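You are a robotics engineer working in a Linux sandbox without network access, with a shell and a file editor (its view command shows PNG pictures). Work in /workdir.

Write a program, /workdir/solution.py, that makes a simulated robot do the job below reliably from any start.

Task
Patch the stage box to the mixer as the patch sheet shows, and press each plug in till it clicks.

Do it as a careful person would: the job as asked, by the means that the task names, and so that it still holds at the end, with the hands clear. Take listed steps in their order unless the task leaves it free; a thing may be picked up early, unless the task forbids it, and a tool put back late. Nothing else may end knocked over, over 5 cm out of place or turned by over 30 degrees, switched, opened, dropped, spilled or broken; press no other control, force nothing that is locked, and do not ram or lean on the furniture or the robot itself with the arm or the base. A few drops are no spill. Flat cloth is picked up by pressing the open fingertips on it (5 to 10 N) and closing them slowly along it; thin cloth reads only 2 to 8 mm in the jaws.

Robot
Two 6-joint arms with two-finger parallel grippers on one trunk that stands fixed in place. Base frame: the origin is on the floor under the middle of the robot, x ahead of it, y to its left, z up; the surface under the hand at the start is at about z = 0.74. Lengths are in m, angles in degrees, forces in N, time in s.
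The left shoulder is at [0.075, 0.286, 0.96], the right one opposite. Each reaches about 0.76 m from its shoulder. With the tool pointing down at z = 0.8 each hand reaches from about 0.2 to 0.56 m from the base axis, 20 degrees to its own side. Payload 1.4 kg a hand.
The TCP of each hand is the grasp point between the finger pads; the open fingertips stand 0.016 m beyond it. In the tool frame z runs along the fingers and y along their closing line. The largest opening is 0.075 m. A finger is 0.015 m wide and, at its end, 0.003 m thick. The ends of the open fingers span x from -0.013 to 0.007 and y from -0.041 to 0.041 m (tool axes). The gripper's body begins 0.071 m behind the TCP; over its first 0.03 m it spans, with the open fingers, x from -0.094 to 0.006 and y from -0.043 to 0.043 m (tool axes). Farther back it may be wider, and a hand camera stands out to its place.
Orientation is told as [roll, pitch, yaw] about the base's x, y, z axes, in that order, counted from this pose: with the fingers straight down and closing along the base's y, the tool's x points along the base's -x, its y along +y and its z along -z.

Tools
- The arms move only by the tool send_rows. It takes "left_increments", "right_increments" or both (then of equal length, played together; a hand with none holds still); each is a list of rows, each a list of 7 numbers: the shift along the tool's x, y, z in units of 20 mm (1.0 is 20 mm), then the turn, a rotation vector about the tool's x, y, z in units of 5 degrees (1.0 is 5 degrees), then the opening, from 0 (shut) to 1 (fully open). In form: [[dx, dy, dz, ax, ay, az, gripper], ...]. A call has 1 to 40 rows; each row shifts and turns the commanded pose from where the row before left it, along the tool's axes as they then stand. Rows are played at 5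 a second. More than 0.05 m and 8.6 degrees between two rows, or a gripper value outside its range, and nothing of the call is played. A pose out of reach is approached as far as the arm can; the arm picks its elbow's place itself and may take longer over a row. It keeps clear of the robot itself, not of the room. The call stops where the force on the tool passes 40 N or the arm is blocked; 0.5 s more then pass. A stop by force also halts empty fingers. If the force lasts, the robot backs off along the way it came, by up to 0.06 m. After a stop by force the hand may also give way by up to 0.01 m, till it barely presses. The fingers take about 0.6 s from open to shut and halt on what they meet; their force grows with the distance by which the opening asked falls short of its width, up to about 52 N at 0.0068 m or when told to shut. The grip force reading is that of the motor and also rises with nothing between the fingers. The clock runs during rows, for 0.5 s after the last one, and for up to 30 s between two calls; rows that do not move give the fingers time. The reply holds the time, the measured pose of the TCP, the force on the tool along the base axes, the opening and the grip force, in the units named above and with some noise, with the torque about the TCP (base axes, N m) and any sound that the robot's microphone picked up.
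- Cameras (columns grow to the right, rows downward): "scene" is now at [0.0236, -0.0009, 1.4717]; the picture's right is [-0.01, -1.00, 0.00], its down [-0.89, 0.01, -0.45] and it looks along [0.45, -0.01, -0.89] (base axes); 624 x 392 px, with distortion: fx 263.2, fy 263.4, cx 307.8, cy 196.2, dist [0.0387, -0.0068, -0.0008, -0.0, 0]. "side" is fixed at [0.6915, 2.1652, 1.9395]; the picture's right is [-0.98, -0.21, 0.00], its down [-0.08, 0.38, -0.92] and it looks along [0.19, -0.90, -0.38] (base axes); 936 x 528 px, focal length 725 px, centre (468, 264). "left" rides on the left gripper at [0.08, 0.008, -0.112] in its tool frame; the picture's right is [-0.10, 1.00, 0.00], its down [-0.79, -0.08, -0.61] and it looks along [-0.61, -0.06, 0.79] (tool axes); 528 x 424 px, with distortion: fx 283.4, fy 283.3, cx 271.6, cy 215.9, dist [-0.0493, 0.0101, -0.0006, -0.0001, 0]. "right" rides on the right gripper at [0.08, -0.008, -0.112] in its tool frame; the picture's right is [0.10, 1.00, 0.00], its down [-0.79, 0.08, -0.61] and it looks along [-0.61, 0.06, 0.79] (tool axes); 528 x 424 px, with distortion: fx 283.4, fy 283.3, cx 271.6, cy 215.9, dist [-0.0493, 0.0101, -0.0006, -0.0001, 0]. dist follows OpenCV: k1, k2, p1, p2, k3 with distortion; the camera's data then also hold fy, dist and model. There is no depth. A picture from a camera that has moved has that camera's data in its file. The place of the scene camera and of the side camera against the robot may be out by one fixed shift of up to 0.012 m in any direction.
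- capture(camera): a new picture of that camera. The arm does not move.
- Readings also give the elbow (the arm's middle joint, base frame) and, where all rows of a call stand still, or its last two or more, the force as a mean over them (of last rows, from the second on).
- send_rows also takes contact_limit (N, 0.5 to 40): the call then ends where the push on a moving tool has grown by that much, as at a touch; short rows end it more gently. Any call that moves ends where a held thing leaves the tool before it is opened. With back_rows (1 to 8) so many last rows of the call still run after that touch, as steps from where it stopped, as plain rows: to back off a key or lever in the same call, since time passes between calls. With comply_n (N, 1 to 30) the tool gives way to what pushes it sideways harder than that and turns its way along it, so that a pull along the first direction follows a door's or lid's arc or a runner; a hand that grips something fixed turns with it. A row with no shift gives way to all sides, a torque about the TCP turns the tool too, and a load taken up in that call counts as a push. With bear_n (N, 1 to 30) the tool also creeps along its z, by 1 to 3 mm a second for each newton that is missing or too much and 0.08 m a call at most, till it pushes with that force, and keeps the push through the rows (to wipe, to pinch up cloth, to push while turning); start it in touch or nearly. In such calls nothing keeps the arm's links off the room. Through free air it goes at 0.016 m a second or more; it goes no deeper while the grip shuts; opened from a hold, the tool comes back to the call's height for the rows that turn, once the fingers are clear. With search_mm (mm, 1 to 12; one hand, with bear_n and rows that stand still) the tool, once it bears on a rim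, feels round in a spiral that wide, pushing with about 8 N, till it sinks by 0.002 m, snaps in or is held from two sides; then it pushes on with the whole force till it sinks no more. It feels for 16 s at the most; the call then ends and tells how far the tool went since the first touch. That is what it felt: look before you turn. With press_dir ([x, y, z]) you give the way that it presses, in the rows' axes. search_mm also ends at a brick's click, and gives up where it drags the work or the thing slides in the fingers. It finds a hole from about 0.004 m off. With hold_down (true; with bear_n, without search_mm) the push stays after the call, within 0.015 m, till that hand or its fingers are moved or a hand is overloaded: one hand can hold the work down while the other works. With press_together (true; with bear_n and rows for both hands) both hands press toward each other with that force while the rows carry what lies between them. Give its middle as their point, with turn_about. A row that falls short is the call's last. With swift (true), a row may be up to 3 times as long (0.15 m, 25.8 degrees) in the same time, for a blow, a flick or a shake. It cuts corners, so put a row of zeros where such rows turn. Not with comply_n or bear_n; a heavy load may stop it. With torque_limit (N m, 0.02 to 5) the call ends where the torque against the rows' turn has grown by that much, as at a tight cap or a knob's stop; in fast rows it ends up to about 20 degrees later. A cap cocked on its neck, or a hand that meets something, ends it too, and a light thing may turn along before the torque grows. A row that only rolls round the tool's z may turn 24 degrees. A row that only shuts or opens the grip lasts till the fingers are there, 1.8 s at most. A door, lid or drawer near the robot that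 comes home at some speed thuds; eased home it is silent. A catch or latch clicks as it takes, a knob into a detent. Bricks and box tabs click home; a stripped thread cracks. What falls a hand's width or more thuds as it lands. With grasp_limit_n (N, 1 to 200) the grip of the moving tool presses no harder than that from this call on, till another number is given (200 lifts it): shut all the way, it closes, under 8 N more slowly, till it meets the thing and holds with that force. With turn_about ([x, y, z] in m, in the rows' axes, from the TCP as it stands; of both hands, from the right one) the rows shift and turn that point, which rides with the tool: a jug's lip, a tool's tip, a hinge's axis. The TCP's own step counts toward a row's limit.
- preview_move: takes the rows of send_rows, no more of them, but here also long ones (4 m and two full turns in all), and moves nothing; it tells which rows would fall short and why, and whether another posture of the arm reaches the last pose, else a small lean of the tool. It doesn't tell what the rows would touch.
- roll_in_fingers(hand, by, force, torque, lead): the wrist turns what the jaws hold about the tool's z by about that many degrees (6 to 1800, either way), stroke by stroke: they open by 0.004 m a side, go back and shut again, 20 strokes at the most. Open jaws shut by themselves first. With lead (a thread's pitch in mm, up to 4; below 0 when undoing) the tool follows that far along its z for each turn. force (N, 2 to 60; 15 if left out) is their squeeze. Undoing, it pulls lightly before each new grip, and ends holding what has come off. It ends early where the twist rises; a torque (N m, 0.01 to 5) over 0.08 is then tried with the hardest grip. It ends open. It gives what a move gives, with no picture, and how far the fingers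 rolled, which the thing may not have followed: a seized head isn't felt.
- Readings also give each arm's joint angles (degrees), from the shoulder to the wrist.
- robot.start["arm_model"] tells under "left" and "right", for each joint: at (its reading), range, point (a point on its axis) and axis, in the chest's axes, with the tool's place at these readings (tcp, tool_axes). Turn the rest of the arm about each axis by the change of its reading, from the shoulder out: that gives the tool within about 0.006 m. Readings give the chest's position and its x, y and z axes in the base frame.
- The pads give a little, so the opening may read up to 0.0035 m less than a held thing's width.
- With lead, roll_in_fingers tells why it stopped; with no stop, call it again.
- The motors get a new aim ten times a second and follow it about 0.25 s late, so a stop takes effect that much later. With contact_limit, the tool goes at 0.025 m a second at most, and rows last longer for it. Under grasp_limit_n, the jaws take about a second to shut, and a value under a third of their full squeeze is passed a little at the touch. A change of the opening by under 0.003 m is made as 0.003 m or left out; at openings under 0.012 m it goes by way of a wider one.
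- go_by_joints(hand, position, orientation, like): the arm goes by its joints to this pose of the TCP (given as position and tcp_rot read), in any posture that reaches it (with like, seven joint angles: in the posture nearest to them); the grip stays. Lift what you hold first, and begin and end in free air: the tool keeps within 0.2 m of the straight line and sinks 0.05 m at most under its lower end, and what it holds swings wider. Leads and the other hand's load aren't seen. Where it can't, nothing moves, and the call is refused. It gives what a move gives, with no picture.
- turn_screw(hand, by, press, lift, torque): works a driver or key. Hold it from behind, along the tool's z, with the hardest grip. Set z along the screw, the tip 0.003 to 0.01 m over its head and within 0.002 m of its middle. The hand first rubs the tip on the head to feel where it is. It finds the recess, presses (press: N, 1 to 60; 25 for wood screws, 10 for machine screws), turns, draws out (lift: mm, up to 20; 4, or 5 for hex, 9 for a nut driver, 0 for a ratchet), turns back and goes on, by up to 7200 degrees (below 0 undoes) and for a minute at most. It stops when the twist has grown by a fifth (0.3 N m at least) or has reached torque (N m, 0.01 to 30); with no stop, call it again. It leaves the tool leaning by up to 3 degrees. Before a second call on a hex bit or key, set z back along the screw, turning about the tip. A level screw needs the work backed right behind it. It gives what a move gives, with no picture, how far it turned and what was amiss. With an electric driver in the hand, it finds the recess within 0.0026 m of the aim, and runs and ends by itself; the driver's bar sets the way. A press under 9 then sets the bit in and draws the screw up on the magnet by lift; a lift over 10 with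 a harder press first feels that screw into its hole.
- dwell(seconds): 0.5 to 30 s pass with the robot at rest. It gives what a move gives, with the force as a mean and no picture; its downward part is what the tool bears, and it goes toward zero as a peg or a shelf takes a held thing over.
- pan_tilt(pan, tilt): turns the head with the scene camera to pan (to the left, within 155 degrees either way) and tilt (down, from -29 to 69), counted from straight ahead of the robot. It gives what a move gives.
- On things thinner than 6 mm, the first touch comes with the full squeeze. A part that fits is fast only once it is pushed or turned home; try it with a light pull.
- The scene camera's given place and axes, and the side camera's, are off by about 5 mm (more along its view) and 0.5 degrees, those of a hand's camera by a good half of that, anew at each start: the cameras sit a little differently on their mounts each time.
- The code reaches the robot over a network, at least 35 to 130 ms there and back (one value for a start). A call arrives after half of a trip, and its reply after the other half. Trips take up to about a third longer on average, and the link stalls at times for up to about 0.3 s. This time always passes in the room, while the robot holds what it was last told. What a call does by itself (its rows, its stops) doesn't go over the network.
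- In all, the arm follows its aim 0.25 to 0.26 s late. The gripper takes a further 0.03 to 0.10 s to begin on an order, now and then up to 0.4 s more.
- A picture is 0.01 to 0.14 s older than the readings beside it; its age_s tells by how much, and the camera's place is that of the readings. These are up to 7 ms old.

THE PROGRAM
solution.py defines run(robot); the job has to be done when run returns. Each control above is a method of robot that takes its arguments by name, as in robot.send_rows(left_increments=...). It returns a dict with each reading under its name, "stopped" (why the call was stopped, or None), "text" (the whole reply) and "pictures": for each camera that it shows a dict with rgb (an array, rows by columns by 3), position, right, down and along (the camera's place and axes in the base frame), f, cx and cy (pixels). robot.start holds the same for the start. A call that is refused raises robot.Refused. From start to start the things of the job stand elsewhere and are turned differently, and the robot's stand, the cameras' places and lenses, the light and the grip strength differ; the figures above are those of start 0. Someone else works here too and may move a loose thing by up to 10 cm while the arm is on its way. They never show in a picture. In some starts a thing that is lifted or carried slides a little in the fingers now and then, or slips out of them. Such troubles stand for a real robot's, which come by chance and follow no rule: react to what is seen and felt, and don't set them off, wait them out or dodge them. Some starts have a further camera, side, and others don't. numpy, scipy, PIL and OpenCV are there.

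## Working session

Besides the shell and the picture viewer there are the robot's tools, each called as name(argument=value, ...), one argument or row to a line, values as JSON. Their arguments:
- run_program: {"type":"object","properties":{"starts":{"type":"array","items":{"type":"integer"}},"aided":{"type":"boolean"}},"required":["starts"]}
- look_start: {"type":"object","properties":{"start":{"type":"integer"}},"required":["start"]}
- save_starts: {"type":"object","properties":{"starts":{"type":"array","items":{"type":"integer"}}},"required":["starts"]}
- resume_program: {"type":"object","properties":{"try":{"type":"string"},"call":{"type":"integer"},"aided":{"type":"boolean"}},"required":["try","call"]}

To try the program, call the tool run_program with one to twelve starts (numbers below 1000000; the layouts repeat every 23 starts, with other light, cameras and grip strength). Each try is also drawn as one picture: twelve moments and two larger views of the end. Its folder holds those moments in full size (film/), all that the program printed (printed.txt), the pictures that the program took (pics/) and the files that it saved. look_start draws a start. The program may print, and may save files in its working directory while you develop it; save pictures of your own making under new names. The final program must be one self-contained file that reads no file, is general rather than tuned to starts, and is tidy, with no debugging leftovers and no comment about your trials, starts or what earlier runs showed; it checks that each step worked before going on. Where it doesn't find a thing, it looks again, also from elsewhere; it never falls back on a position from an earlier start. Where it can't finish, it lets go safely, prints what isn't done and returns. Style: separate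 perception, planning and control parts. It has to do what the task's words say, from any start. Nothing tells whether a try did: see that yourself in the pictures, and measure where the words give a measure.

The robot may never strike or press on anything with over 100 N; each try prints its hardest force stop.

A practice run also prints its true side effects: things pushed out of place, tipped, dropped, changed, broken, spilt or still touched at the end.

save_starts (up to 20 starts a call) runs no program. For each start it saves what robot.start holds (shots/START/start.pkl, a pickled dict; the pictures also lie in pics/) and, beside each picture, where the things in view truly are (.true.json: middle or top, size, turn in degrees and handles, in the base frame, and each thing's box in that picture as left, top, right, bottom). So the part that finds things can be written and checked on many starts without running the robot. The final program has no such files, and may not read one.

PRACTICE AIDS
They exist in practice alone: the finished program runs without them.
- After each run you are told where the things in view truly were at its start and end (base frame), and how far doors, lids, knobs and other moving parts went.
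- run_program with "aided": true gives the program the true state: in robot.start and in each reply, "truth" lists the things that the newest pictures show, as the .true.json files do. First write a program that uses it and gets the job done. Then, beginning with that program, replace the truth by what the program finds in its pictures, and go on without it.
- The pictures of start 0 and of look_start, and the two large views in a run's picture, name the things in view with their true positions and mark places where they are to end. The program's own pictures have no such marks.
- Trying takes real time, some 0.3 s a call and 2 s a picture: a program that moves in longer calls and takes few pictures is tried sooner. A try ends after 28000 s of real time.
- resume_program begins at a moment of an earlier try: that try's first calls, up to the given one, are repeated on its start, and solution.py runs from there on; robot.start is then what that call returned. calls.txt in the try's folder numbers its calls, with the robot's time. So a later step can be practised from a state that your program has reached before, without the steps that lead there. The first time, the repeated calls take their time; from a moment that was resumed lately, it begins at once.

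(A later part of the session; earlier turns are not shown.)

View /workdir/v/a.png

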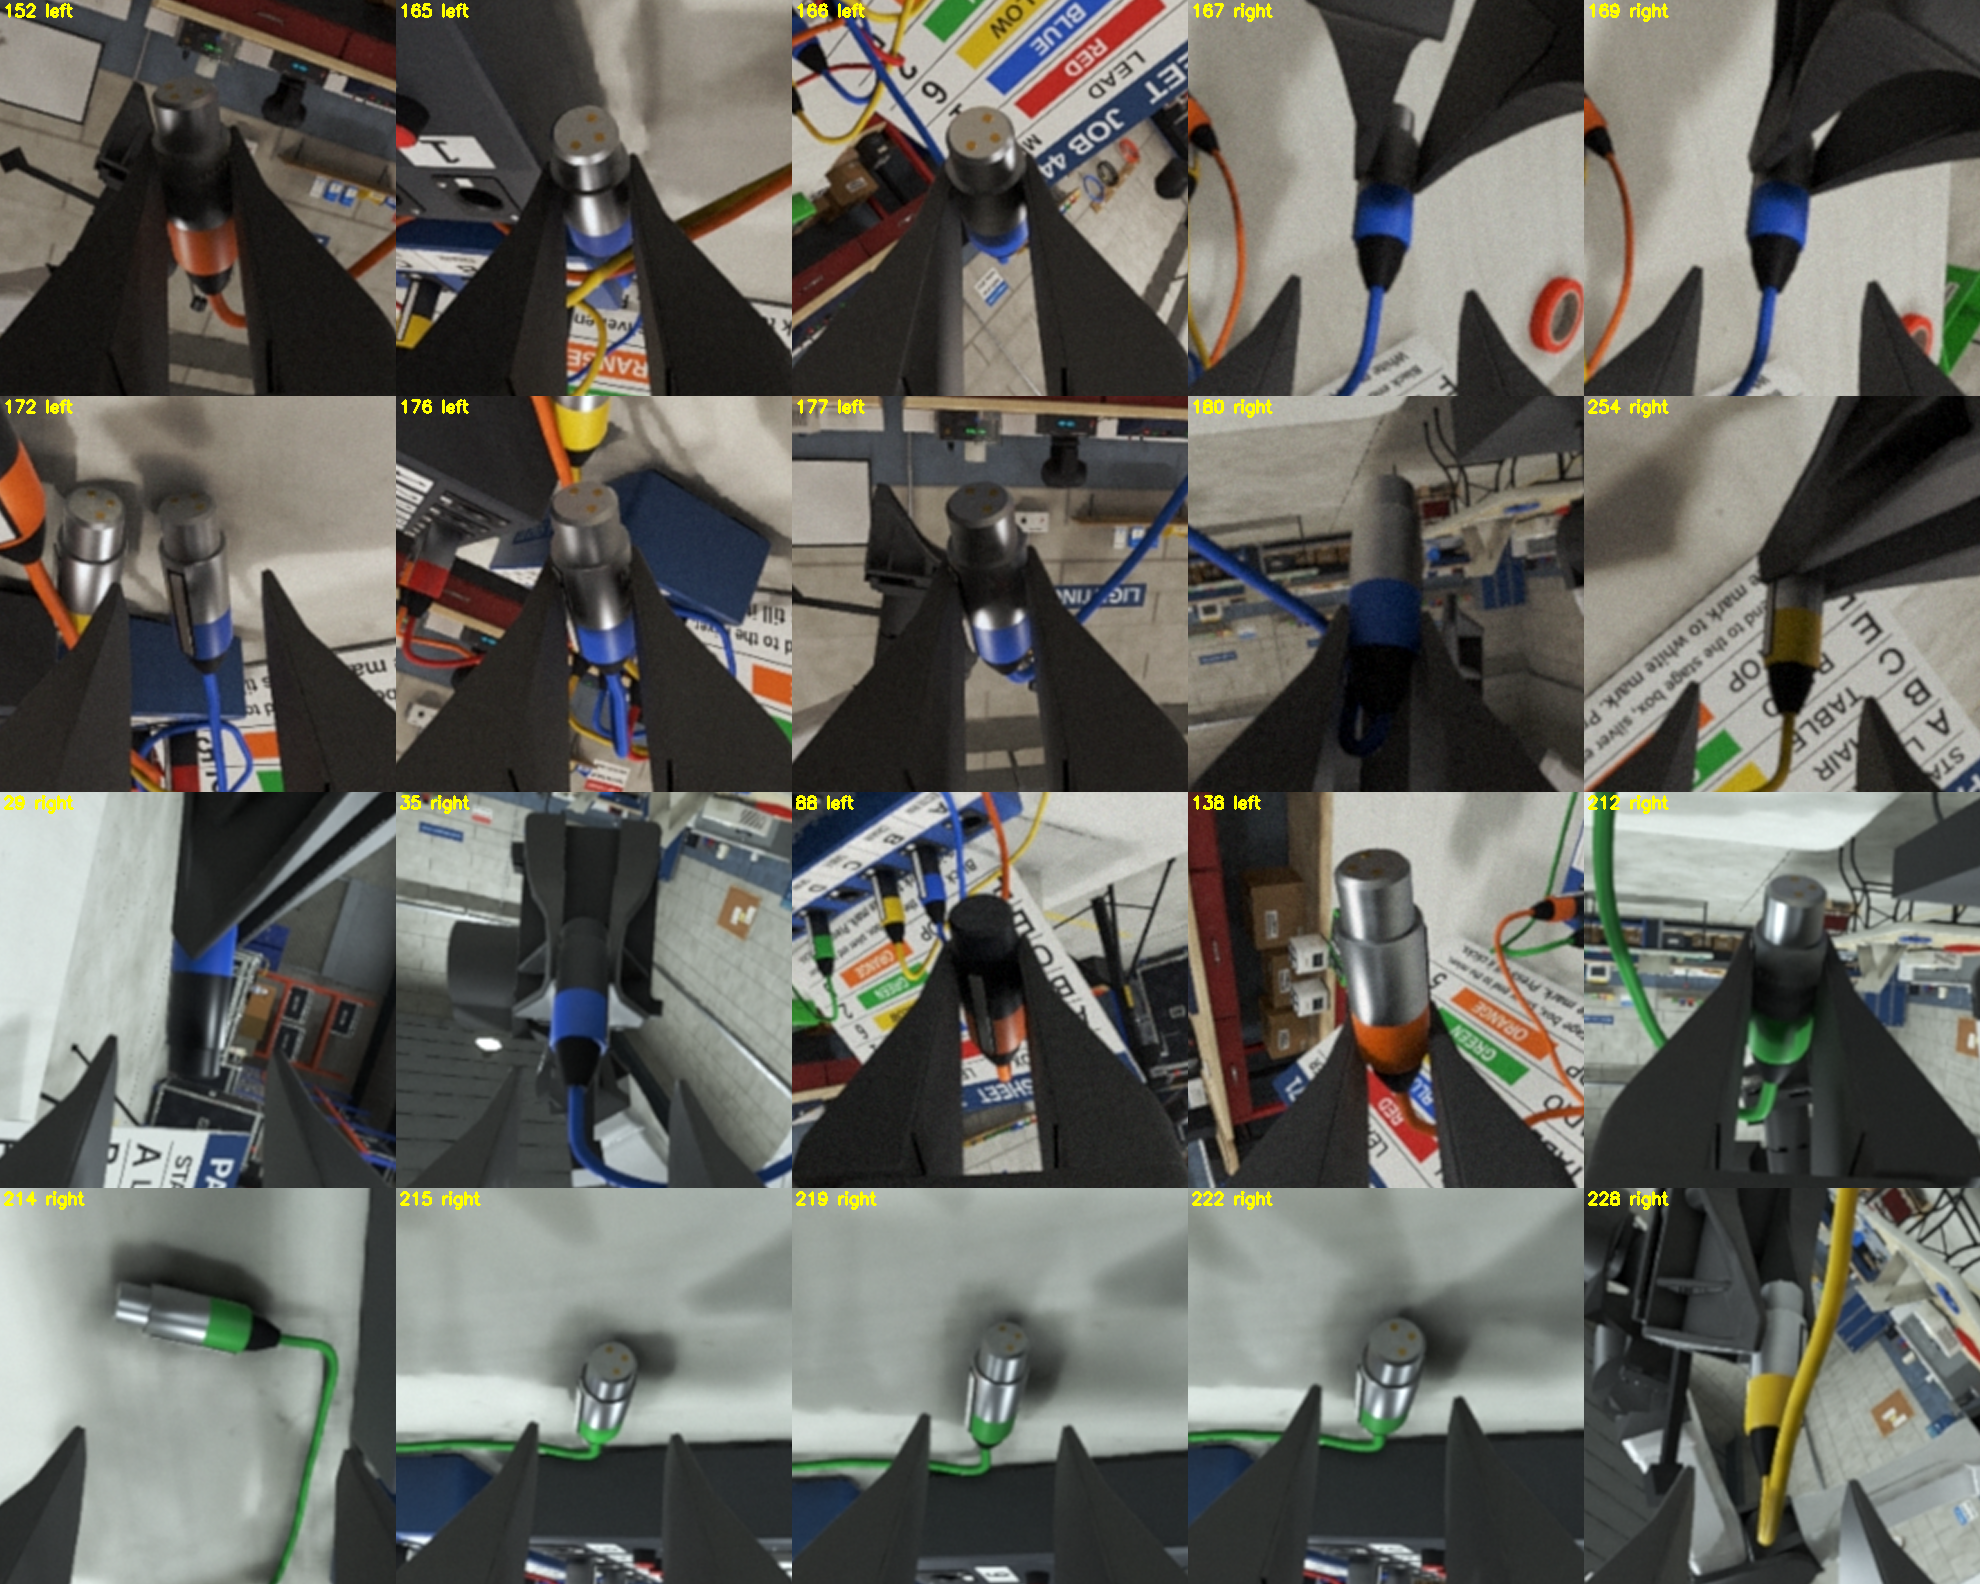

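```bash
cd /workdir && ls && wc -l src/* dev/* && cat build.py && cat src/00_head.py src/10_geometry.py src/12_gripper.py
```

```text
build.py
dev
kin.py
lg.sh
lib.py
mont.py
pics
runs
shots
show.py
solution.py
src
start0
t1.py
t10.py
t11.py
t12.py
t13.py
t14.py
t15.py
t16.py
t17.py
t18.py
t19.py
t2.py
t20.py
t21.py
t22.py
t23.py
t24.py
t25.py
t26.py
t27.py
t3.py
t4.py
t5.py
t6.py
t7.py
t8.py
t9.py
tab.py
v
        26 src/00_head.py
       137 src/10_geometry.py
        55 src/12_gripper.py
       241 src/20_picture.py
       115 src/30_panels.py
       217 src/35_plugs.py
        84 src/50_calibration.py
       171 src/60_space.py
       239 src/65_grasps.py
       128 src/70_control.py
       379 src/80_job.py
    592314 dev/ba.pkl
        45 dev/base0.py
         8 dev/draw.py
        93 dev/hooks.py
        27 dev/ik.py
        98 dev/pan.py
    251952 dev/plugba.pkl
   1138939 dev/plugitems.pkl
   1138946 dev/plugitems0.pkl
        20 dev/util.py
    543562 dev/views.pkl
         2 dev/x1.py
        26 dev/x2.py
        39 dev/x3.py
        20 dev/x4.py
        30 dev/x_fric.py
   3667913 total
import glob,sys
parts=[open(f).read() for f in sorted(glob.glob('/workdir/src/*.py'))]
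src=''.join(parts).rstrip()+'\n'
open('/workdir/lib.py','w').write(src)
extra=''.join('\n\n'+open(f).read() for f in sys.argv[1:] if f!='-')
if len(sys.argv)>1: open('/workdir/solution.py','w').write(src+extra)
"""Patches the stage box to the mixer as the patch sheet shows.

The arms calibrate themselves on the two panels and the sheet is read. Each plug is then picked off the table,
passed from hand to hand until one hand holds its rear end the right way round, lined up over its socket by that
hand's camera and pressed home. Lengths are in metres and angles in radians, unless a name says otherwise.
"""
from copy import copy
from functools import lru_cache

import cv2
import numpy as np
from scipy.spatial import ConvexHull
from scipy.spatial.transform import Rotation

HANDS = ("left", "right")
OTHER = {"left": "right", "right": "left"}
SIDE = {"left": 1, "right": -1}
MM = 0.001
DEG = np.pi / 180
X, Y, Z = np.eye(3)


class Trouble(Exception):
    """A step did not work out."""


# ======================================================================================================================
# Geometry and kinematics
# ======================================================================================================================

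def unit(v):
    return v / np.maximum(np.linalg.norm(v, axis=-1, keepdims=True), 1e-12)


def turn(vector):
    """Rotation matrices of rotation vectors."""
    vector = np.asarray(vector, float)
    return Rotation.from_rotvec(vector.reshape(-1, 3)).as_matrix().reshape(vector.shape[:-1] + (3, 3))


def turn_about(axis, angle):
    return turn(np.asarray(angle, float)[..., None] * axis)


def frame(rotation=np.eye(3), position=(0, 0, 0)):
    """Poses as 4 x 4 matrices."""
    rotation, position = np.asarray(rotation, float), np.asarray(position, float)
    pose = np.zeros(np.broadcast_shapes(rotation.shape[:-2], position.shape[:-1]) + (4, 4))
    pose[..., :3, :3], pose[..., :3, 3], pose[..., 3, 3] = rotation, position, 1
    return pose


def shift(x=0.0, y=0.0, z=0.0):
    return frame(position=(x, y, z))


def inverse(pose):
    back = np.swapaxes(pose[..., :3, :3], -1, -2)
    return frame(back, -(back @ pose[..., :3, 3:])[..., 0])


def apply(pose, points):
    """Points (n x 3) or one point, carried by a pose or by each of many poses."""
    points = np.asarray(points, float)
    if points.ndim == 1:
        return pose[..., :3, :3] @ points + pose[..., :3, 3]
    return points @ np.swapaxes(pose[..., :3, :3], -1, -2) + pose[..., None, :3, 3]


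def step_pose(step):
    """The pose of a shift and a rotation vector."""
    step = np.asarray(step, float)
    return frame(turn(step[..., 3:6]), step[..., :3])


def step_between(a, b):
    """Shift and rotation vector that lead from pose a to pose b, in a's axes."""
    d = inverse(a) @ b
    vector = Rotation.from_matrix(d[..., :3, :3].reshape(-1, 3, 3)).as_rotvec()
    return np.concatenate([d[..., :3, 3], vector.reshape(d.shape[:-2] + (3,))], -1)


def separation(a, b):
    """Distance and angle between poses."""
    step = step_between(a, b)
    return np.linalg.norm(step[..., :3], axis=-1), np.linalg.norm(step[..., 3:], axis=-1)


def straight_path(a, b, count):
    """Poses evenly spaced from a (left out) to b."""
    share = np.arange(1, count + 1)[:, None] / count
    step = step_between(a, b)
    return a @ step_pose(share * step)


def facing(direction):
    """A rotation whose z axis is the given direction."""
    across = unit(np.cross(direction, X if abs(direction[0]) < 0.8 else Y))
    return np.c_[np.cross(across, direction), across, direction]


def tool_rotation(roll=0.0, pitch=0.0, yaw=0.0):
    """The tool's axes for an orientation as the robot tells it, in degrees."""
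    return Rotation.from_euler("xyz", [roll, pitch, yaw], degrees=True).as_matrix() @ np.diag([-1.0, 1, -1])


JOINT_LOW = np.array([-148, -88, 2, -88, 2, -118]) * DEG
JOINT_HIGH = np.array([173, 118, 175, 88, 178, 118]) * DEG
SHOULDER_OUT, UPPER_ARM, FOREARM, ELBOW_RISE, WRIST_LINK = 0.02, 0.264, 0.245, 0.06, 0.074
TCP_FROM_WRIST = np.array([0.044, 0, 0.166])


def arm_base(hand):
    return np.array([0.06, 0.3 * SIDE[hand], 0.96])


def arm_links(hand, joints):
    """Tool pose and the points shoulder, elbow, forearm's root, forearm's end and wrist, for joint angles (... x 6)."""
    side = SIDE[hand]
    q = np.moveaxis(np.asarray(joints, float), -1, 0)
    swing = turn_about(Z, -side * q[0])
    upper = swing @ turn_about(Y, q[1])
    fore = upper @ turn_about(Y, q[2] - np.pi / 2)
    link = fore @ turn_about(Y, q[3])
    rotation = link @ turn_about(Z, side * (q[4] - np.pi / 2)) @ turn_about(X, -side * q[5]) @ turn(Y * np.pi / 2)
    shoulder = arm_base(hand) + SHOULDER_OUT * swing[..., 0]
    elbow = shoulder + UPPER_ARM * upper[..., 2]
    root = elbow + ELBOW_RISE * fore[..., 2]
    end = root + FOREARM * fore[..., 0]
    wrist = end + WRIST_LINK * link[..., 0]
    return frame(rotation, wrist + rotation @ TCP_FROM_WRIST), np.stack([shoulder, elbow, root, end, wrist], -2)


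def forward(hand, joints):
    return arm_links(hand, joints)[0]


def solve_joints(hand, pose):
    """Joint angles for tool poses, and the margin (as an angle) to the nearest joint limit or to the stretched arm."""
    side = SIDE[hand]
    wrist = pose[..., :3, 3] - pose[..., :3, :3] @ TCP_FROM_WRIST - arm_base(hand)
    swing = np.arctan2(wrist[..., 1], wrist[..., 0])
    cos, sin = np.cos(swing)[..., None], np.sin(swing)[..., None]
    out = cos * pose[..., 0, :3] + sin * pose[..., 1, :3]
    across = cos * pose[..., 1, :3] - sin * pose[..., 0, :3]
    up = pose[..., 2, :3]
    dip = np.arctan2(-up[..., 2], out[..., 2])
    dip = np.where(dip < -2, dip + 2 * np.pi, dip)
    normal = np.sin(dip)[..., None] * out + np.cos(dip)[..., None] * up
    roll = np.arctan2(normal[..., 1], -normal[..., 0])
    reach = np.hypot(wrist[..., 0], wrist[..., 1]) - WRIST_LINK * np.cos(dip) - SHOULDER_OUT
    rise = wrist[..., 2] + WRIST_LINK * np.sin(dip)
    fore, span = np.hypot(FOREARM, ELBOW_RISE), np.maximum(np.hypot(reach, rise), 1e-6)
    inner = np.arccos(np.clip((UPPER_ARM ** 2 + fore ** 2 - span ** 2) / (2 * UPPER_ARM * fore), -1, 1))
    lift = np.arccos(np.clip((UPPER_ARM ** 2 + span ** 2 - fore ** 2) / (2 * UPPER_ARM * span), -1, 1))
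    shoulder = np.pi / 2 - np.arctan2(rise, reach) - lift
    elbow = np.pi - inner + np.arctan2(ELBOW_RISE, FOREARM)
    joints = np.stack([-side * swing, shoulder, elbow, dip - shoulder - elbow + np.pi / 2,
                       np.pi / 2 + side * np.arcsin(np.clip(across[..., 2], -1, 1)), -side * roll], -1)
    margin = np.minimum(joints - JOINT_LOW, JOINT_HIGH - joints).min(-1)
    return joints, np.minimum(margin, (UPPER_ARM + fore - span) * (0.5 * DEG / MM))


class Solid:
    """A convex solid: its bounding planes, and points on its edges."""

    def __init__(self, corners, spacing=0.02):
        corners = np.asarray(corners, float)
        hull = ConvexHull(corners)
        self.planes = np.unique(hull.equations.round(5), axis=0)
        touching = np.abs(corners @ self.planes[:, :3].T + self.planes[:, 3]) < 1e-4
        lines = [(a, b) for i, a in enumerate(corners) for j, b in enumerate(corners[:i])
                 if (touching[i] & touching[j]).sum() >= 2]
        self.points = np.vstack([corners] + [np.linspace(a, b, 2 + int(np.linalg.norm(b - a) / spacing))[1:-1]
                                             for a, b in lines])

    def gap(self, points):
        """A lower bound on the distance of points from the solid, negative inside."""
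        return (points @ self.planes[:, :3].T + self.planes[:, 3]).max(-1)

    def blocks(self, eye, points, margin):
        """Whether the solid, grown by a margin, lies between the eye and each point."""
        start = self.planes[:, :3] @ eye + self.planes[:, 3] - margin
        rate = (points - eye) @ self.planes[:, :3].T
        crossing = -start / np.where(np.abs(rate) < 1e-9, 1e-9, rate)
        enter = np.maximum(np.where(rate < 0, crossing, 0).max(-1), 0)
        return enter < np.minimum(np.where(rate >= 0, crossing, 1).min(-1), 1)


def box_corners(x, y, z):
    return np.array([(a, b, c) for a in x for b in y for c in z], float)


FULL_OPENING = 75 * MM
FINGERTIP = 16 * MM
CAMERA_MOUNT = {"left": step_pose([0.08018, 0.00765, -0.11135, -0.49633, -0.54757, 1.60148]),
                "right": step_pose([0.08079, -0.00806, -0.11138, -0.53319, -0.48375, 1.41534])}
FINGER_SECTIONS = [((-4, 7), (0, 2.5), (16,)), ((-29, 7), (0.5, 7.5), (-12,)), ((-61, 7), (2, 22), (-47,)),
                   ((-86, 7), (3, 24), (-66,))]


@lru_cache(maxsize=None)
def gripper_solids(hand, millimetres):
    """Fingers, body and camera of a gripper in its tool frame, for an opening in whole millimetres."""
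    sections = [box_corners(*section) + millimetres / 2 * Y for section in FINGER_SECTIONS]
    parts = [np.vstack(part) * (1, side, 1) for side in (-1, 1) for part in (sections[:2], sections[1:])]
    parts += [box_corners((-94, 7), (-50, 50), (-86, -64)), box_corners((-80, -8), (-36, 36), (-160, -86))]
    solids = [Solid(part * MM, 0.012 if k in (0, 2) else 0.02) for k, part in enumerate(parts)]
    camera = apply(CAMERA_MOUNT[hand], box_corners((-14, 14), (-14, 14), (-26, 2)) * MM)
    stalk = box_corners((-10, 80), (-5, 5), (-128, -116)) * MM + 8 * MM * SIDE[hand] * Y
    return solids + [Solid(stalk), Solid(camera)]


def gripper_gap(hand, opening, points):
    """How far points, given in the tool frame, are from the gripper."""
    return np.min([solid.gap(points) for solid in gripper_solids(hand, round(opening / MM))], 0)
```

```bash
cd /workdir && cat src/20_picture.py src/30_panels.py
```

```text
# ======================================================================================================================
# Perception: pictures and edge fitting
# ======================================================================================================================

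GRAY = np.ones(3) / 3
HUES = {"red": (-20, 12), "orange": (12, 35), "yellow": (35, 75), "green": (85, 165), "blue": (195, 250)}
COLOUR_MIXES = {"red": (1.2, -0.8, -0.4), "orange": (1.1, -0.2, -0.9), "yellow": (0.6, 0.6, -1.2),
                "green": (-1, 2, -1), "blue": (-1.1, -0.5, 1.6)}


class Picture:
    """One camera picture. `pose` is the camera's, and `grippers` lists hand, tool pose and opening of each hand."""

    def __init__(self, data):
        self.rgb = np.asarray(data["rgb"])[..., :3]
        self.height, self.width = self.rgb.shape[:2]
        self.focal = np.array([data["f"], data.get("fy", data["f"])], float)
        self.centre = np.array([data["cx"], data["cy"]], float)
        self.distortion = np.array(data.get("dist", np.zeros(5)), float)
        u, _, v = np.linalg.svd(np.c_[data["right"], data["down"], data["along"]])
        self.pose = frame(u @ v, data["position"])
        self.grippers = []
        light = (self.rgb.astype(np.float32) / 255) ** 2.2
        self.light = cv2.GaussianBlur(light / self._white(light), (0, 0), 0.6)
        self.tones = np.minimum(self.light, 1.2) ** 0.45
        self._shades = {}

    @staticmethod
    def _white(light):
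        """The colour of white. Most of any view is grey or white, so the median hue of what is not burnt out tells it."""
        pixels = light[::4, ::4].reshape(-1, 3)
        top = pixels.max(1)
        usable = pixels[(top > 0.02) & (top < 0.93)]
        if len(usable) < 50:
            return np.ones(3, np.float32)
        cast = np.median(usable / usable.mean(1, keepdims=True), 0)
        return (cast * max(np.percentile(top / cast.max(), 90), 0.2)).astype(np.float32)

    def shade(self, colour):
        """An image of how far each pixel has a lead's colour, with its brightest and its darkest channel."""
        if colour not in self._shades:
            hue, saturation, value = cv2.split(cv2.cvtColor(self.tones, cv2.COLOR_RGB2HSV))
            low, high = HUES[colour]
            inside = ((hue - low) % 360 < high - low) * np.clip((saturation - 0.28) / 0.2, 0, 1)
            self._shades[colour] = np.dstack([inside * np.clip((value - 0.1) / 0.08, 0, 1), value, self.tones.min(2)])
        return self._shades[colour]

    def shows(self, points, margin=1.0 * MM):
        """Which points are in view and not behind a gripper."""
        seen = self.inside(self.project(points), 3)
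        for hand, tool, opening in self.grippers:
            back = inverse(tool)
            eye, local = apply(back, self.pose[:3, 3]), apply(back, points)
            for solid in gripper_solids(hand, round(opening / MM)):
                if solid.gap(eye) > 15 * MM:
                    seen &= ~solid.blocks(eye, local, margin)
        return seen

    def project(self, points):
        """Pixels of points of the base frame; far outside the picture for those not in front of the lens."""
        local = (points - self.pose[:3, 3]) @ self.pose[:3, :3]
        depth = np.maximum(local[..., 2], 1e-6)
        x, y = np.clip(local[..., 0] / depth, -2, 2), np.clip(local[..., 1] / depth, -2, 2)
        k1, k2, p1, p2, k3 = self.distortion
        r2 = x * x + y * y
        gain = 1 + r2 * (k1 + r2 * (k2 + r2 * k3))
        pixels = np.stack([x * gain + 2 * p1 * x * y + p2 * (r2 + 2 * x * x),
                           y * gain + p1 * (r2 + 2 * y * y) + 2 * p2 * x * y], -1) * self.focal + self.centre
        return np.where(((local[..., 2] > 0.01) & (r2 < 2.5))[..., None], pixels, -1000.0)

    def rays(self, pixels):
        """Unit directions in the base frame through pixels (n x 2)."""
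        matrix = np.array([[self.focal[0], 0, self.centre[0]], [0, self.focal[1], self.centre[1]], [0, 0, 1]])
        flat = cv2.undistortPoints(np.asarray(pixels, float).reshape(-1, 1, 2), matrix, self.distortion)[:, 0]
        return unit(np.c_[flat, np.ones(len(flat))]) @ self.pose[:3, :3].T

    def on_level(self, pixels, height):
        """Where the rays through pixels meet a level plane."""
        rays, eye = self.rays(pixels), self.pose[:3, 3]
        return eye + rays * ((height - eye[2]) / np.minimum(rays[:, 2], -1e-3))[:, None]

    def inside(self, pixels, margin=1):
        return ((pixels[..., 0] >= margin) & (pixels[..., 0] <= self.width - 1 - margin)
                & (pixels[..., 1] >= margin) & (pixels[..., 1] <= self.height - 1 - margin))

    def sample(self, pixels, image=None, method=cv2.INTER_LINEAR):
        image = self.light if image is None else image
        flat = pixels.reshape(-1, 2).astype(np.float32)
        width = min(len(flat), 4096)
        padded = np.resize(flat, (-(-len(flat) // width), width, 2))
        values = cv2.remap(image, padded, None, method).reshape((-1,) + image.shape[2:])
        return values[:len(flat)].reshape(pixels.shape[:-1] + image.shape[2:])

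    def flatten(self, pose, x_range, y_range, pitch, image=None):
        """The plane z = 0 of a pose as an image, x upward and y to the left, and the mask of what is in view."""
        x = np.arange(x_range[1], x_range[0], -pitch) - pitch / 2
        y = np.arange(y_range[1], y_range[0], -pitch) - pitch / 2
        pixels = self.project(pose[:3, 3] + x[:, None, None] * pose[:3, 0] + y[None, :, None] * pose[:3, 1])
        return self.sample(pixels, image), self.inside(pixels)


class Edges:
    """Points on the edges of a model: their tangent, the way to the brighter side, the colour mix in which that side
    is brighter, a weight, and whether either side may be the brighter one."""

    def __init__(self):
        self.parts = []

    def add(self, points, tangent, brighter, mix=GRAY, weight=1.0, either=False):
        points = np.atleast_2d(points)
        columns = [np.broadcast_to(np.asarray(c, float), points.shape) for c in (points, tangent, brighter, mix)]
        self.parts.append(np.hstack(columns + [np.broadcast_to([weight, either], (len(points), 2))]))

    def add_line(self, a, b, spacing, brighter, **more):
        a, b = np.asarray(a, float), np.asarray(b, float)
        count = max(1, round(np.linalg.norm(b - a) / spacing))
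        self.add(a + ((np.arange(count) + 0.5) / count)[:, None] * (b - a), unit(b - a), brighter, **more)

    def add_rectangle(self, middle, along, across, spacing, bright=True, **more):
        """A rectangle of half sides `along` and `across`, brighter or darker than its surroundings."""
        for out, side in ((along, across), (-along, across), (across, along), (-across, along)):
            short = side - 1.0 * MM * unit(side)
            self.add_line(middle + out - short, middle + out + short, spacing, unit(out) * (-1 if bright else 1), **more)

    def add_circle(self, middle, radius, count, bright=True, **more):
        out = ring(np.arange(count) * 2 * np.pi / count)
        self.add(middle + radius * out, np.cross(Z, out), -out if bright else out, **more)

    def table(self):
        return np.vstack(self.parts)


def ring(angles):
    return np.stack([np.cos(angles), np.sin(angles), np.zeros_like(angles)], -1)


def find_edges(picture, pose, edges, reach):
    """Looks for each model edge along its normal in the picture.

    Returns the normals, how far along them (in pixels) the edges were found, and weights (0: not found).
    """
    points = apply(pose, edges[:, :3])
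    pixels = picture.project(points)
    tangent = unit(picture.project(points + 1e-4 * edges[:, 3:6] @ pose[:3, :3].T) - pixels)
    normal = np.c_[tangent[:, 1], -tangent[:, 0]]
    brighter = picture.project(points + 1e-4 * edges[:, 6:9] @ pose[:3, :3].T) - pixels
    normal *= np.where((brighter * normal).sum(1) < 0, -1, 1)[:, None]
    offsets = np.arange(-reach - 1.5, reach + 1.51, 0.5)
    line = pixels[:, None] + offsets[:, None] * normal[:, None]
    light = sum(picture.sample(line + k * tangent[:, None], method=cv2.INTER_CUBIC) for k in (-0.7, 0.7)) / 2
    profile = (light * edges[:, None, 9:12]).sum(-1)
    slope, offsets = profile[:, 2:] - profile[:, :-2], offsets[1:-1]
    slope = np.where(edges[:, 13:14] > 0, np.abs(slope), slope)
    contrast = slope / np.sqrt(np.maximum(light.max(-1)[:, 1:-1], 0) + 0.02)
    peak = (slope[:, 1:-1] >= slope[:, :-2]) & (slope[:, 1:-1] > slope[:, 2:])
    merit = peak * np.minimum(contrast[:, 1:-1], 0.25) * np.exp(-(offsets[1:-1] / reach) ** 2)
    rows, best = np.arange(len(edges)), merit.argmax(1) + 1
    before, at, after = (slope[rows, best + k] for k in (-1, 0, 1))
    found = offsets[best] + 0.25 * (before - after) / np.minimum(before - 2 * at + after, -1e-9)
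    weight = np.clip((contrast[rows, best] - 0.02) / 0.08, 0, 1) * (merit.max(1) > 0)
    return normal, found, weight * edges[:, 12] * picture.inside(pixels, reach + 2)


class Fit:
    """A fitted pose, its information matrix (for a shift and a turn in its own axes), and how many of the model's
    edges in view were found."""

    def __init__(self, pose, information, count, expected):
        self.pose, self.information, self.count = pose, information, count
        self.share = count / max(expected, 1)
        self.merit = count - 0.6 * (expected - count)

    def covariance(self):
        return np.linalg.inv(self.information + np.diag([1.0] * 3 + [0.1] * 3))


def fit_pose(picture, model, pose, stiffness, reaches, prior=None):
    """Fits the pose of a model to its edges in a picture.

    `model(pose)` gives the edges to look for. The pose is drawn toward `prior` (else toward where it starts) with the
    information matrix `stiffness`. Bright areas spread a little in a picture, which is fitted too.
    """
    prior = pose if prior is None else prior
    usual_spread = spread = 0.1
    for reach in reaches:
        edges = model(pose)
        if len(edges) < 12:
            return Fit(pose, np.zeros((6, 6)), 0.0, 0.0)
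        normal, found, weight = find_edges(picture, pose, edges, reach)
        target = picture.project(apply(pose, edges[:, :3])) + found[:, None] * normal
        signed = 1.0 * (edges[:, 13] == 0)
        for _ in range(3):
            points = apply(pose, edges[:, :3])
            pixels = picture.project(points + 1e-5 * np.r_[np.zeros((1, 3)), pose[:3, :3].T][:, None])
            error = ((pixels[0] - target) * normal).sum(1) - spread * signed
            slope = ((pixels[1:] - pixels[0]) * normal).sum(2).T / 1e-5
            jacobian = np.c_[slope, np.cross(edges[:, :3], slope), -signed]
            trust = weight / (1 + (error / (0.15 + 0.15 * reach)) ** 2) / 0.4 ** 2
            data = jacobian.T @ (jacobian * trust[:, None]) + np.diag([0] * 6 + [0.15 ** -2])
            pull = jacobian.T @ (error * trust) + np.r_[stiffness @ step_between(prior, pose),
                                                        (spread - usual_spread) * 0.15 ** -2]
            step = -np.linalg.solve(data + np.pad(stiffness, (0, 1)), pull)
            pose, spread = pose @ step_pose(step[:6]), spread + step[6]
    matched = edges[(weight > 0.2 * edges[:, 12]) & (np.abs(error) < 0.9), 12].sum()
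    return Fit(pose, data[:6, :6] - np.outer(data[6, :6], data[6, :6]) / data[6, 6], matched, edges[:, 12].sum())


def springs(shifts, turns, about=np.eye(4)):
    """Information matrix of a pose known to within these shifts and turns along the axes of `about`, a frame given in
    the pose's own frame."""
    back = about[:3, :3].T
    carry = np.zeros((6, 6))
    carry[:3, :3] = carry[3:, 3:] = back
    carry[:3, 3:] = back @ np.cross(np.eye(3), about[:3, 3]).T
    spreads = np.r_[np.broadcast_to(shifts, 3), np.broadcast_to(turns, 3)]
    return carry.T @ np.diag(spreads ** -2.0) @ carry


def finger_edges():
    """The outline of the fully open fingers as the hand's own camera sees it."""
    edges = Edges()
    for side in (-1, 1):
        end, tip, kink, shoulder, back, root = (np.array([
            (7, 1, 14.5), (7, 2.5, 16), (7, 7.5, -12.3), (7, 21.8, -46.5), (-18.6, 0, -1), (-45, 1.8, -30.4)
        ]) * MM + FULL_OPENING / 2 * Y) * (1, side, 1)
        edges.add(end, Y, Z, weight=3)
        for a, b, outward in ((tip, kink, 1), (kink, shoulder, 1), (back, root, -1)):
            edges.add_line(a + 0.1 * (b - a), b - 0.1 * (b - a), 3 * MM, outward * side * Y)
    return edges.table()


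def fit_mount(hand, pictures):
    """Fits the camera's pose on its gripper to the open fingers, in the mean of some pictures."""
    mean = copy(pictures[0])
    mean.light, mean.pose = np.mean([picture.light for picture in pictures], 0), CAMERA_MOUNT[hand]
    edges, stiffness = finger_edges(), springs(5 * MM, 0.25 * DEG, mean.pose)
    starts = mean.pose @ frame(position=box_corners(*[(-4 * MM, 4 * MM)] * 3)) @ inverse(mean.pose)
    return max((fit_pose(mean, lambda _: edges, start, stiffness, (12, 8, 5, 3, 2, 2), np.eye(4)) for start in starts),
               key=lambda fit: fit.count)


# ======================================================================================================================
# Perception: the mixer and the stage box
# ======================================================================================================================
# A panel's frame lies in its top, in the middle of its row of sockets: z up, the white marks toward -x.

PANELS = ("mixer", "stage box")
SOCKET_NAMES = {"mixer": "123456", "stage box": "ABCDEF"}
SOCKET_PITCH = 44 * MM
SOCKET_Y = (2.5 - np.arange(6)) * SOCKET_PITCH
PANEL_HEIGHT, PANEL_HALF_WIDTH, FLANGE_HEIGHT = 52 * MM, 142 * MM, 0.9 * MM
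PANEL_X = {"mixer": (-155 * MM, 25 * MM), "stage box": (-58 * MM, 25 * MM)}
NOMINAL_TABLE = 0.74


def panel_edges(name):
    edges = Edges()
    for y in SOCKET_Y:
        edges.add_rectangle(np.array([-12.85 * MM, y, 1.6 * MM]), 2.25 * MM * X, 2.5 * MM * Y, 1.5 * MM)
        if name == "mixer":
            edges.add_rectangle(np.array([-29.8 * MM, y, 0]), 8.5 * MM * X, 15 * MM * Y, 3 * MM)
            edges.add_circle(np.array([-51.8 * MM, y, 9.2 * MM]), 5.1 * MM, 10, mix=(1, -0.5, -0.5), weight=0.7)
            edges.add_circle(np.array([-76.8 * MM, y, 9.2 * MM]), 5.1 * MM, 10, mix=(-1, 0, 1), weight=0.7)
        else:
            for side in (-1, 1):
                corner = np.array([0, y + side * 13.6 * MM, FLANGE_HEIGHT])
                edges.add_line(corner - 13 * MM * X, corner + 13 * MM * X, 4 * MM, side * Y, mix=(-2, 0, 2), weight=0.7)
    if name == "stage box":
        edges.add_rectangle(np.array([-36.8 * MM, 0, 0]), 17 * MM * X, 138 * MM * Y, 4 * MM, mix=(0.7, 0.3, 0))
        edges.add_line((25 * MM, -0.135, 0), (25 * MM, 0.135, 0), 8 * MM, X, mix=(1, 0, 0), weight=0.3)
    return edges.table()


PANEL_EDGES = {name: panel_edges(name) for name in PANELS}


def panel_sketch(name, pitch):
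    """A rough drawing of the far part of a panel's top, from x = 22 mm toward the robot."""
    scale = 4
    sketch = np.zeros((scale * (112 if name == "mixer" else 80), scale * 284, 3), np.float32)
    sketch[:] = (0.27, 0.27, 0.29) if name == "mixer" else (0.2, 0.35, 0.65)

    def patch(x, y, length, width, colour):
        corners = [(round(scale * (142 - y + k * width / 2)), round(scale * (22 - x + k * length / 2))) for k in (-1, 1)]
        cv2.rectangle(sketch, *corners, colour, -1)

    if name == "stage box":
        patch(-37, 0, 34, 276, (0.9,) * 3)
    for y in SOCKET_Y / MM:
        patch(0, y, 31, 27, (0.2,) * 3)
        patch(0, y, 16, 16, (0.05,) * 3)
        patch(-13, y, 5, 5, (0.9,) * 3)
        if name == "mixer":
            patch(-30, y, 17, 30, (0.9,) * 3)
            patch(-30, y, 11, 8, (0.55,) * 3)
        else:
            patch(-31, y, 13, 10, (0.6,) * 3)
            patch(-47, y, 7, 22, (0.7,) * 3)
    return cv2.resize(sketch, None, fx=MM / scale / pitch, fy=MM / scale / pitch, interpolation=cv2.INTER_AREA)


def panel_candidates(picture, name, height, count=4):
    """Poses at which a panel's sketch matches the picture best."""
    pitch, x_range, y_range = 2.5 * MM, (-0.3, 0.27), (-0.45, 0.45)

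    def detail(image):
        both = np.dstack([image.min(2), image[..., 2] - image[..., 0]])
        return both - cv2.GaussianBlur(both, (0, 0), 5)

    sketch = detail(panel_sketch(name, pitch))
    found = []
    for yaw in np.arange(-16, 17, 4) * DEG:
        for rise in (-0.012, 0, 0.012):
            plane = frame(turn(yaw * Z), (0.45, -0.05, height + rise))
            flat, seen = picture.flatten(plane, x_range, y_range, pitch, picture.tones)
            seen = cv2.erode(seen.astype(np.uint8), np.ones((7, 7), np.uint8))
            match = cv2.matchTemplate(detail(flat) * seen[..., None], sketch, cv2.TM_CCORR)
            for _ in range(2):
                _, value, _, (column, row) = cv2.minMaxLoc(match)
                cv2.circle(match, (column, row), 8, 0, -1)
                found.append((value, plane @ shift(x_range[1] - row * pitch - 22 * MM,
                                                   y_range[1] - column * pitch - PANEL_HALF_WIDTH)))
    best = []
    for _, pose in sorted(found, key=lambda item: -item[0]):
        if all(np.linalg.norm(pose[:2, 3] - other[:2, 3]) > 0.02 for other in best):
            best.append(pose)
    return best[:count]


def fit_panel(picture, name, pose, shift_spread, turn_spread):
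    """Fits a panel near a pose that is known to within the given spreads."""
    edges = PANEL_EDGES[name]
    reaches = (9, 6, 4, 3, 2, 2) if shift_spread > 3 * MM else (5, 3, 2, 2)
    return fit_pose(picture, lambda at: edges[picture.shows(apply(at, edges[:, :3]), 2 * MM)], pose,
                    springs(shift_spread, turn_spread), reaches)


def find_panel(picture, name, height):
    """Finds a panel anywhere in a picture, or None where it cannot be told from one that is a socket farther along."""
    def best(poses, spread):
        return max((fit_panel(picture, name, pose, spread, 4 * DEG) for pose in poses), key=lambda fit: fit.merit)

    fit = best(panel_candidates(picture, name, height), 0.02)
    for _ in range(3):
        rival = best([fit.pose @ shift(y=k * SOCKET_PITCH) for k in (-2, -1, 1, 2)], 3 * MM)
        if rival.merit < fit.merit - 8:
            return fit if fit.share > 0.6 and fit.count > 80 else None
        fit = max(fit, rival, key=lambda fit: fit.merit)
    return None


def socket_pose(panel, index):
    """The pose of a plug that is home in a socket."""
    return panel @ shift(0, SOCKET_Y[index], FLANGE_HEIGHT)
```

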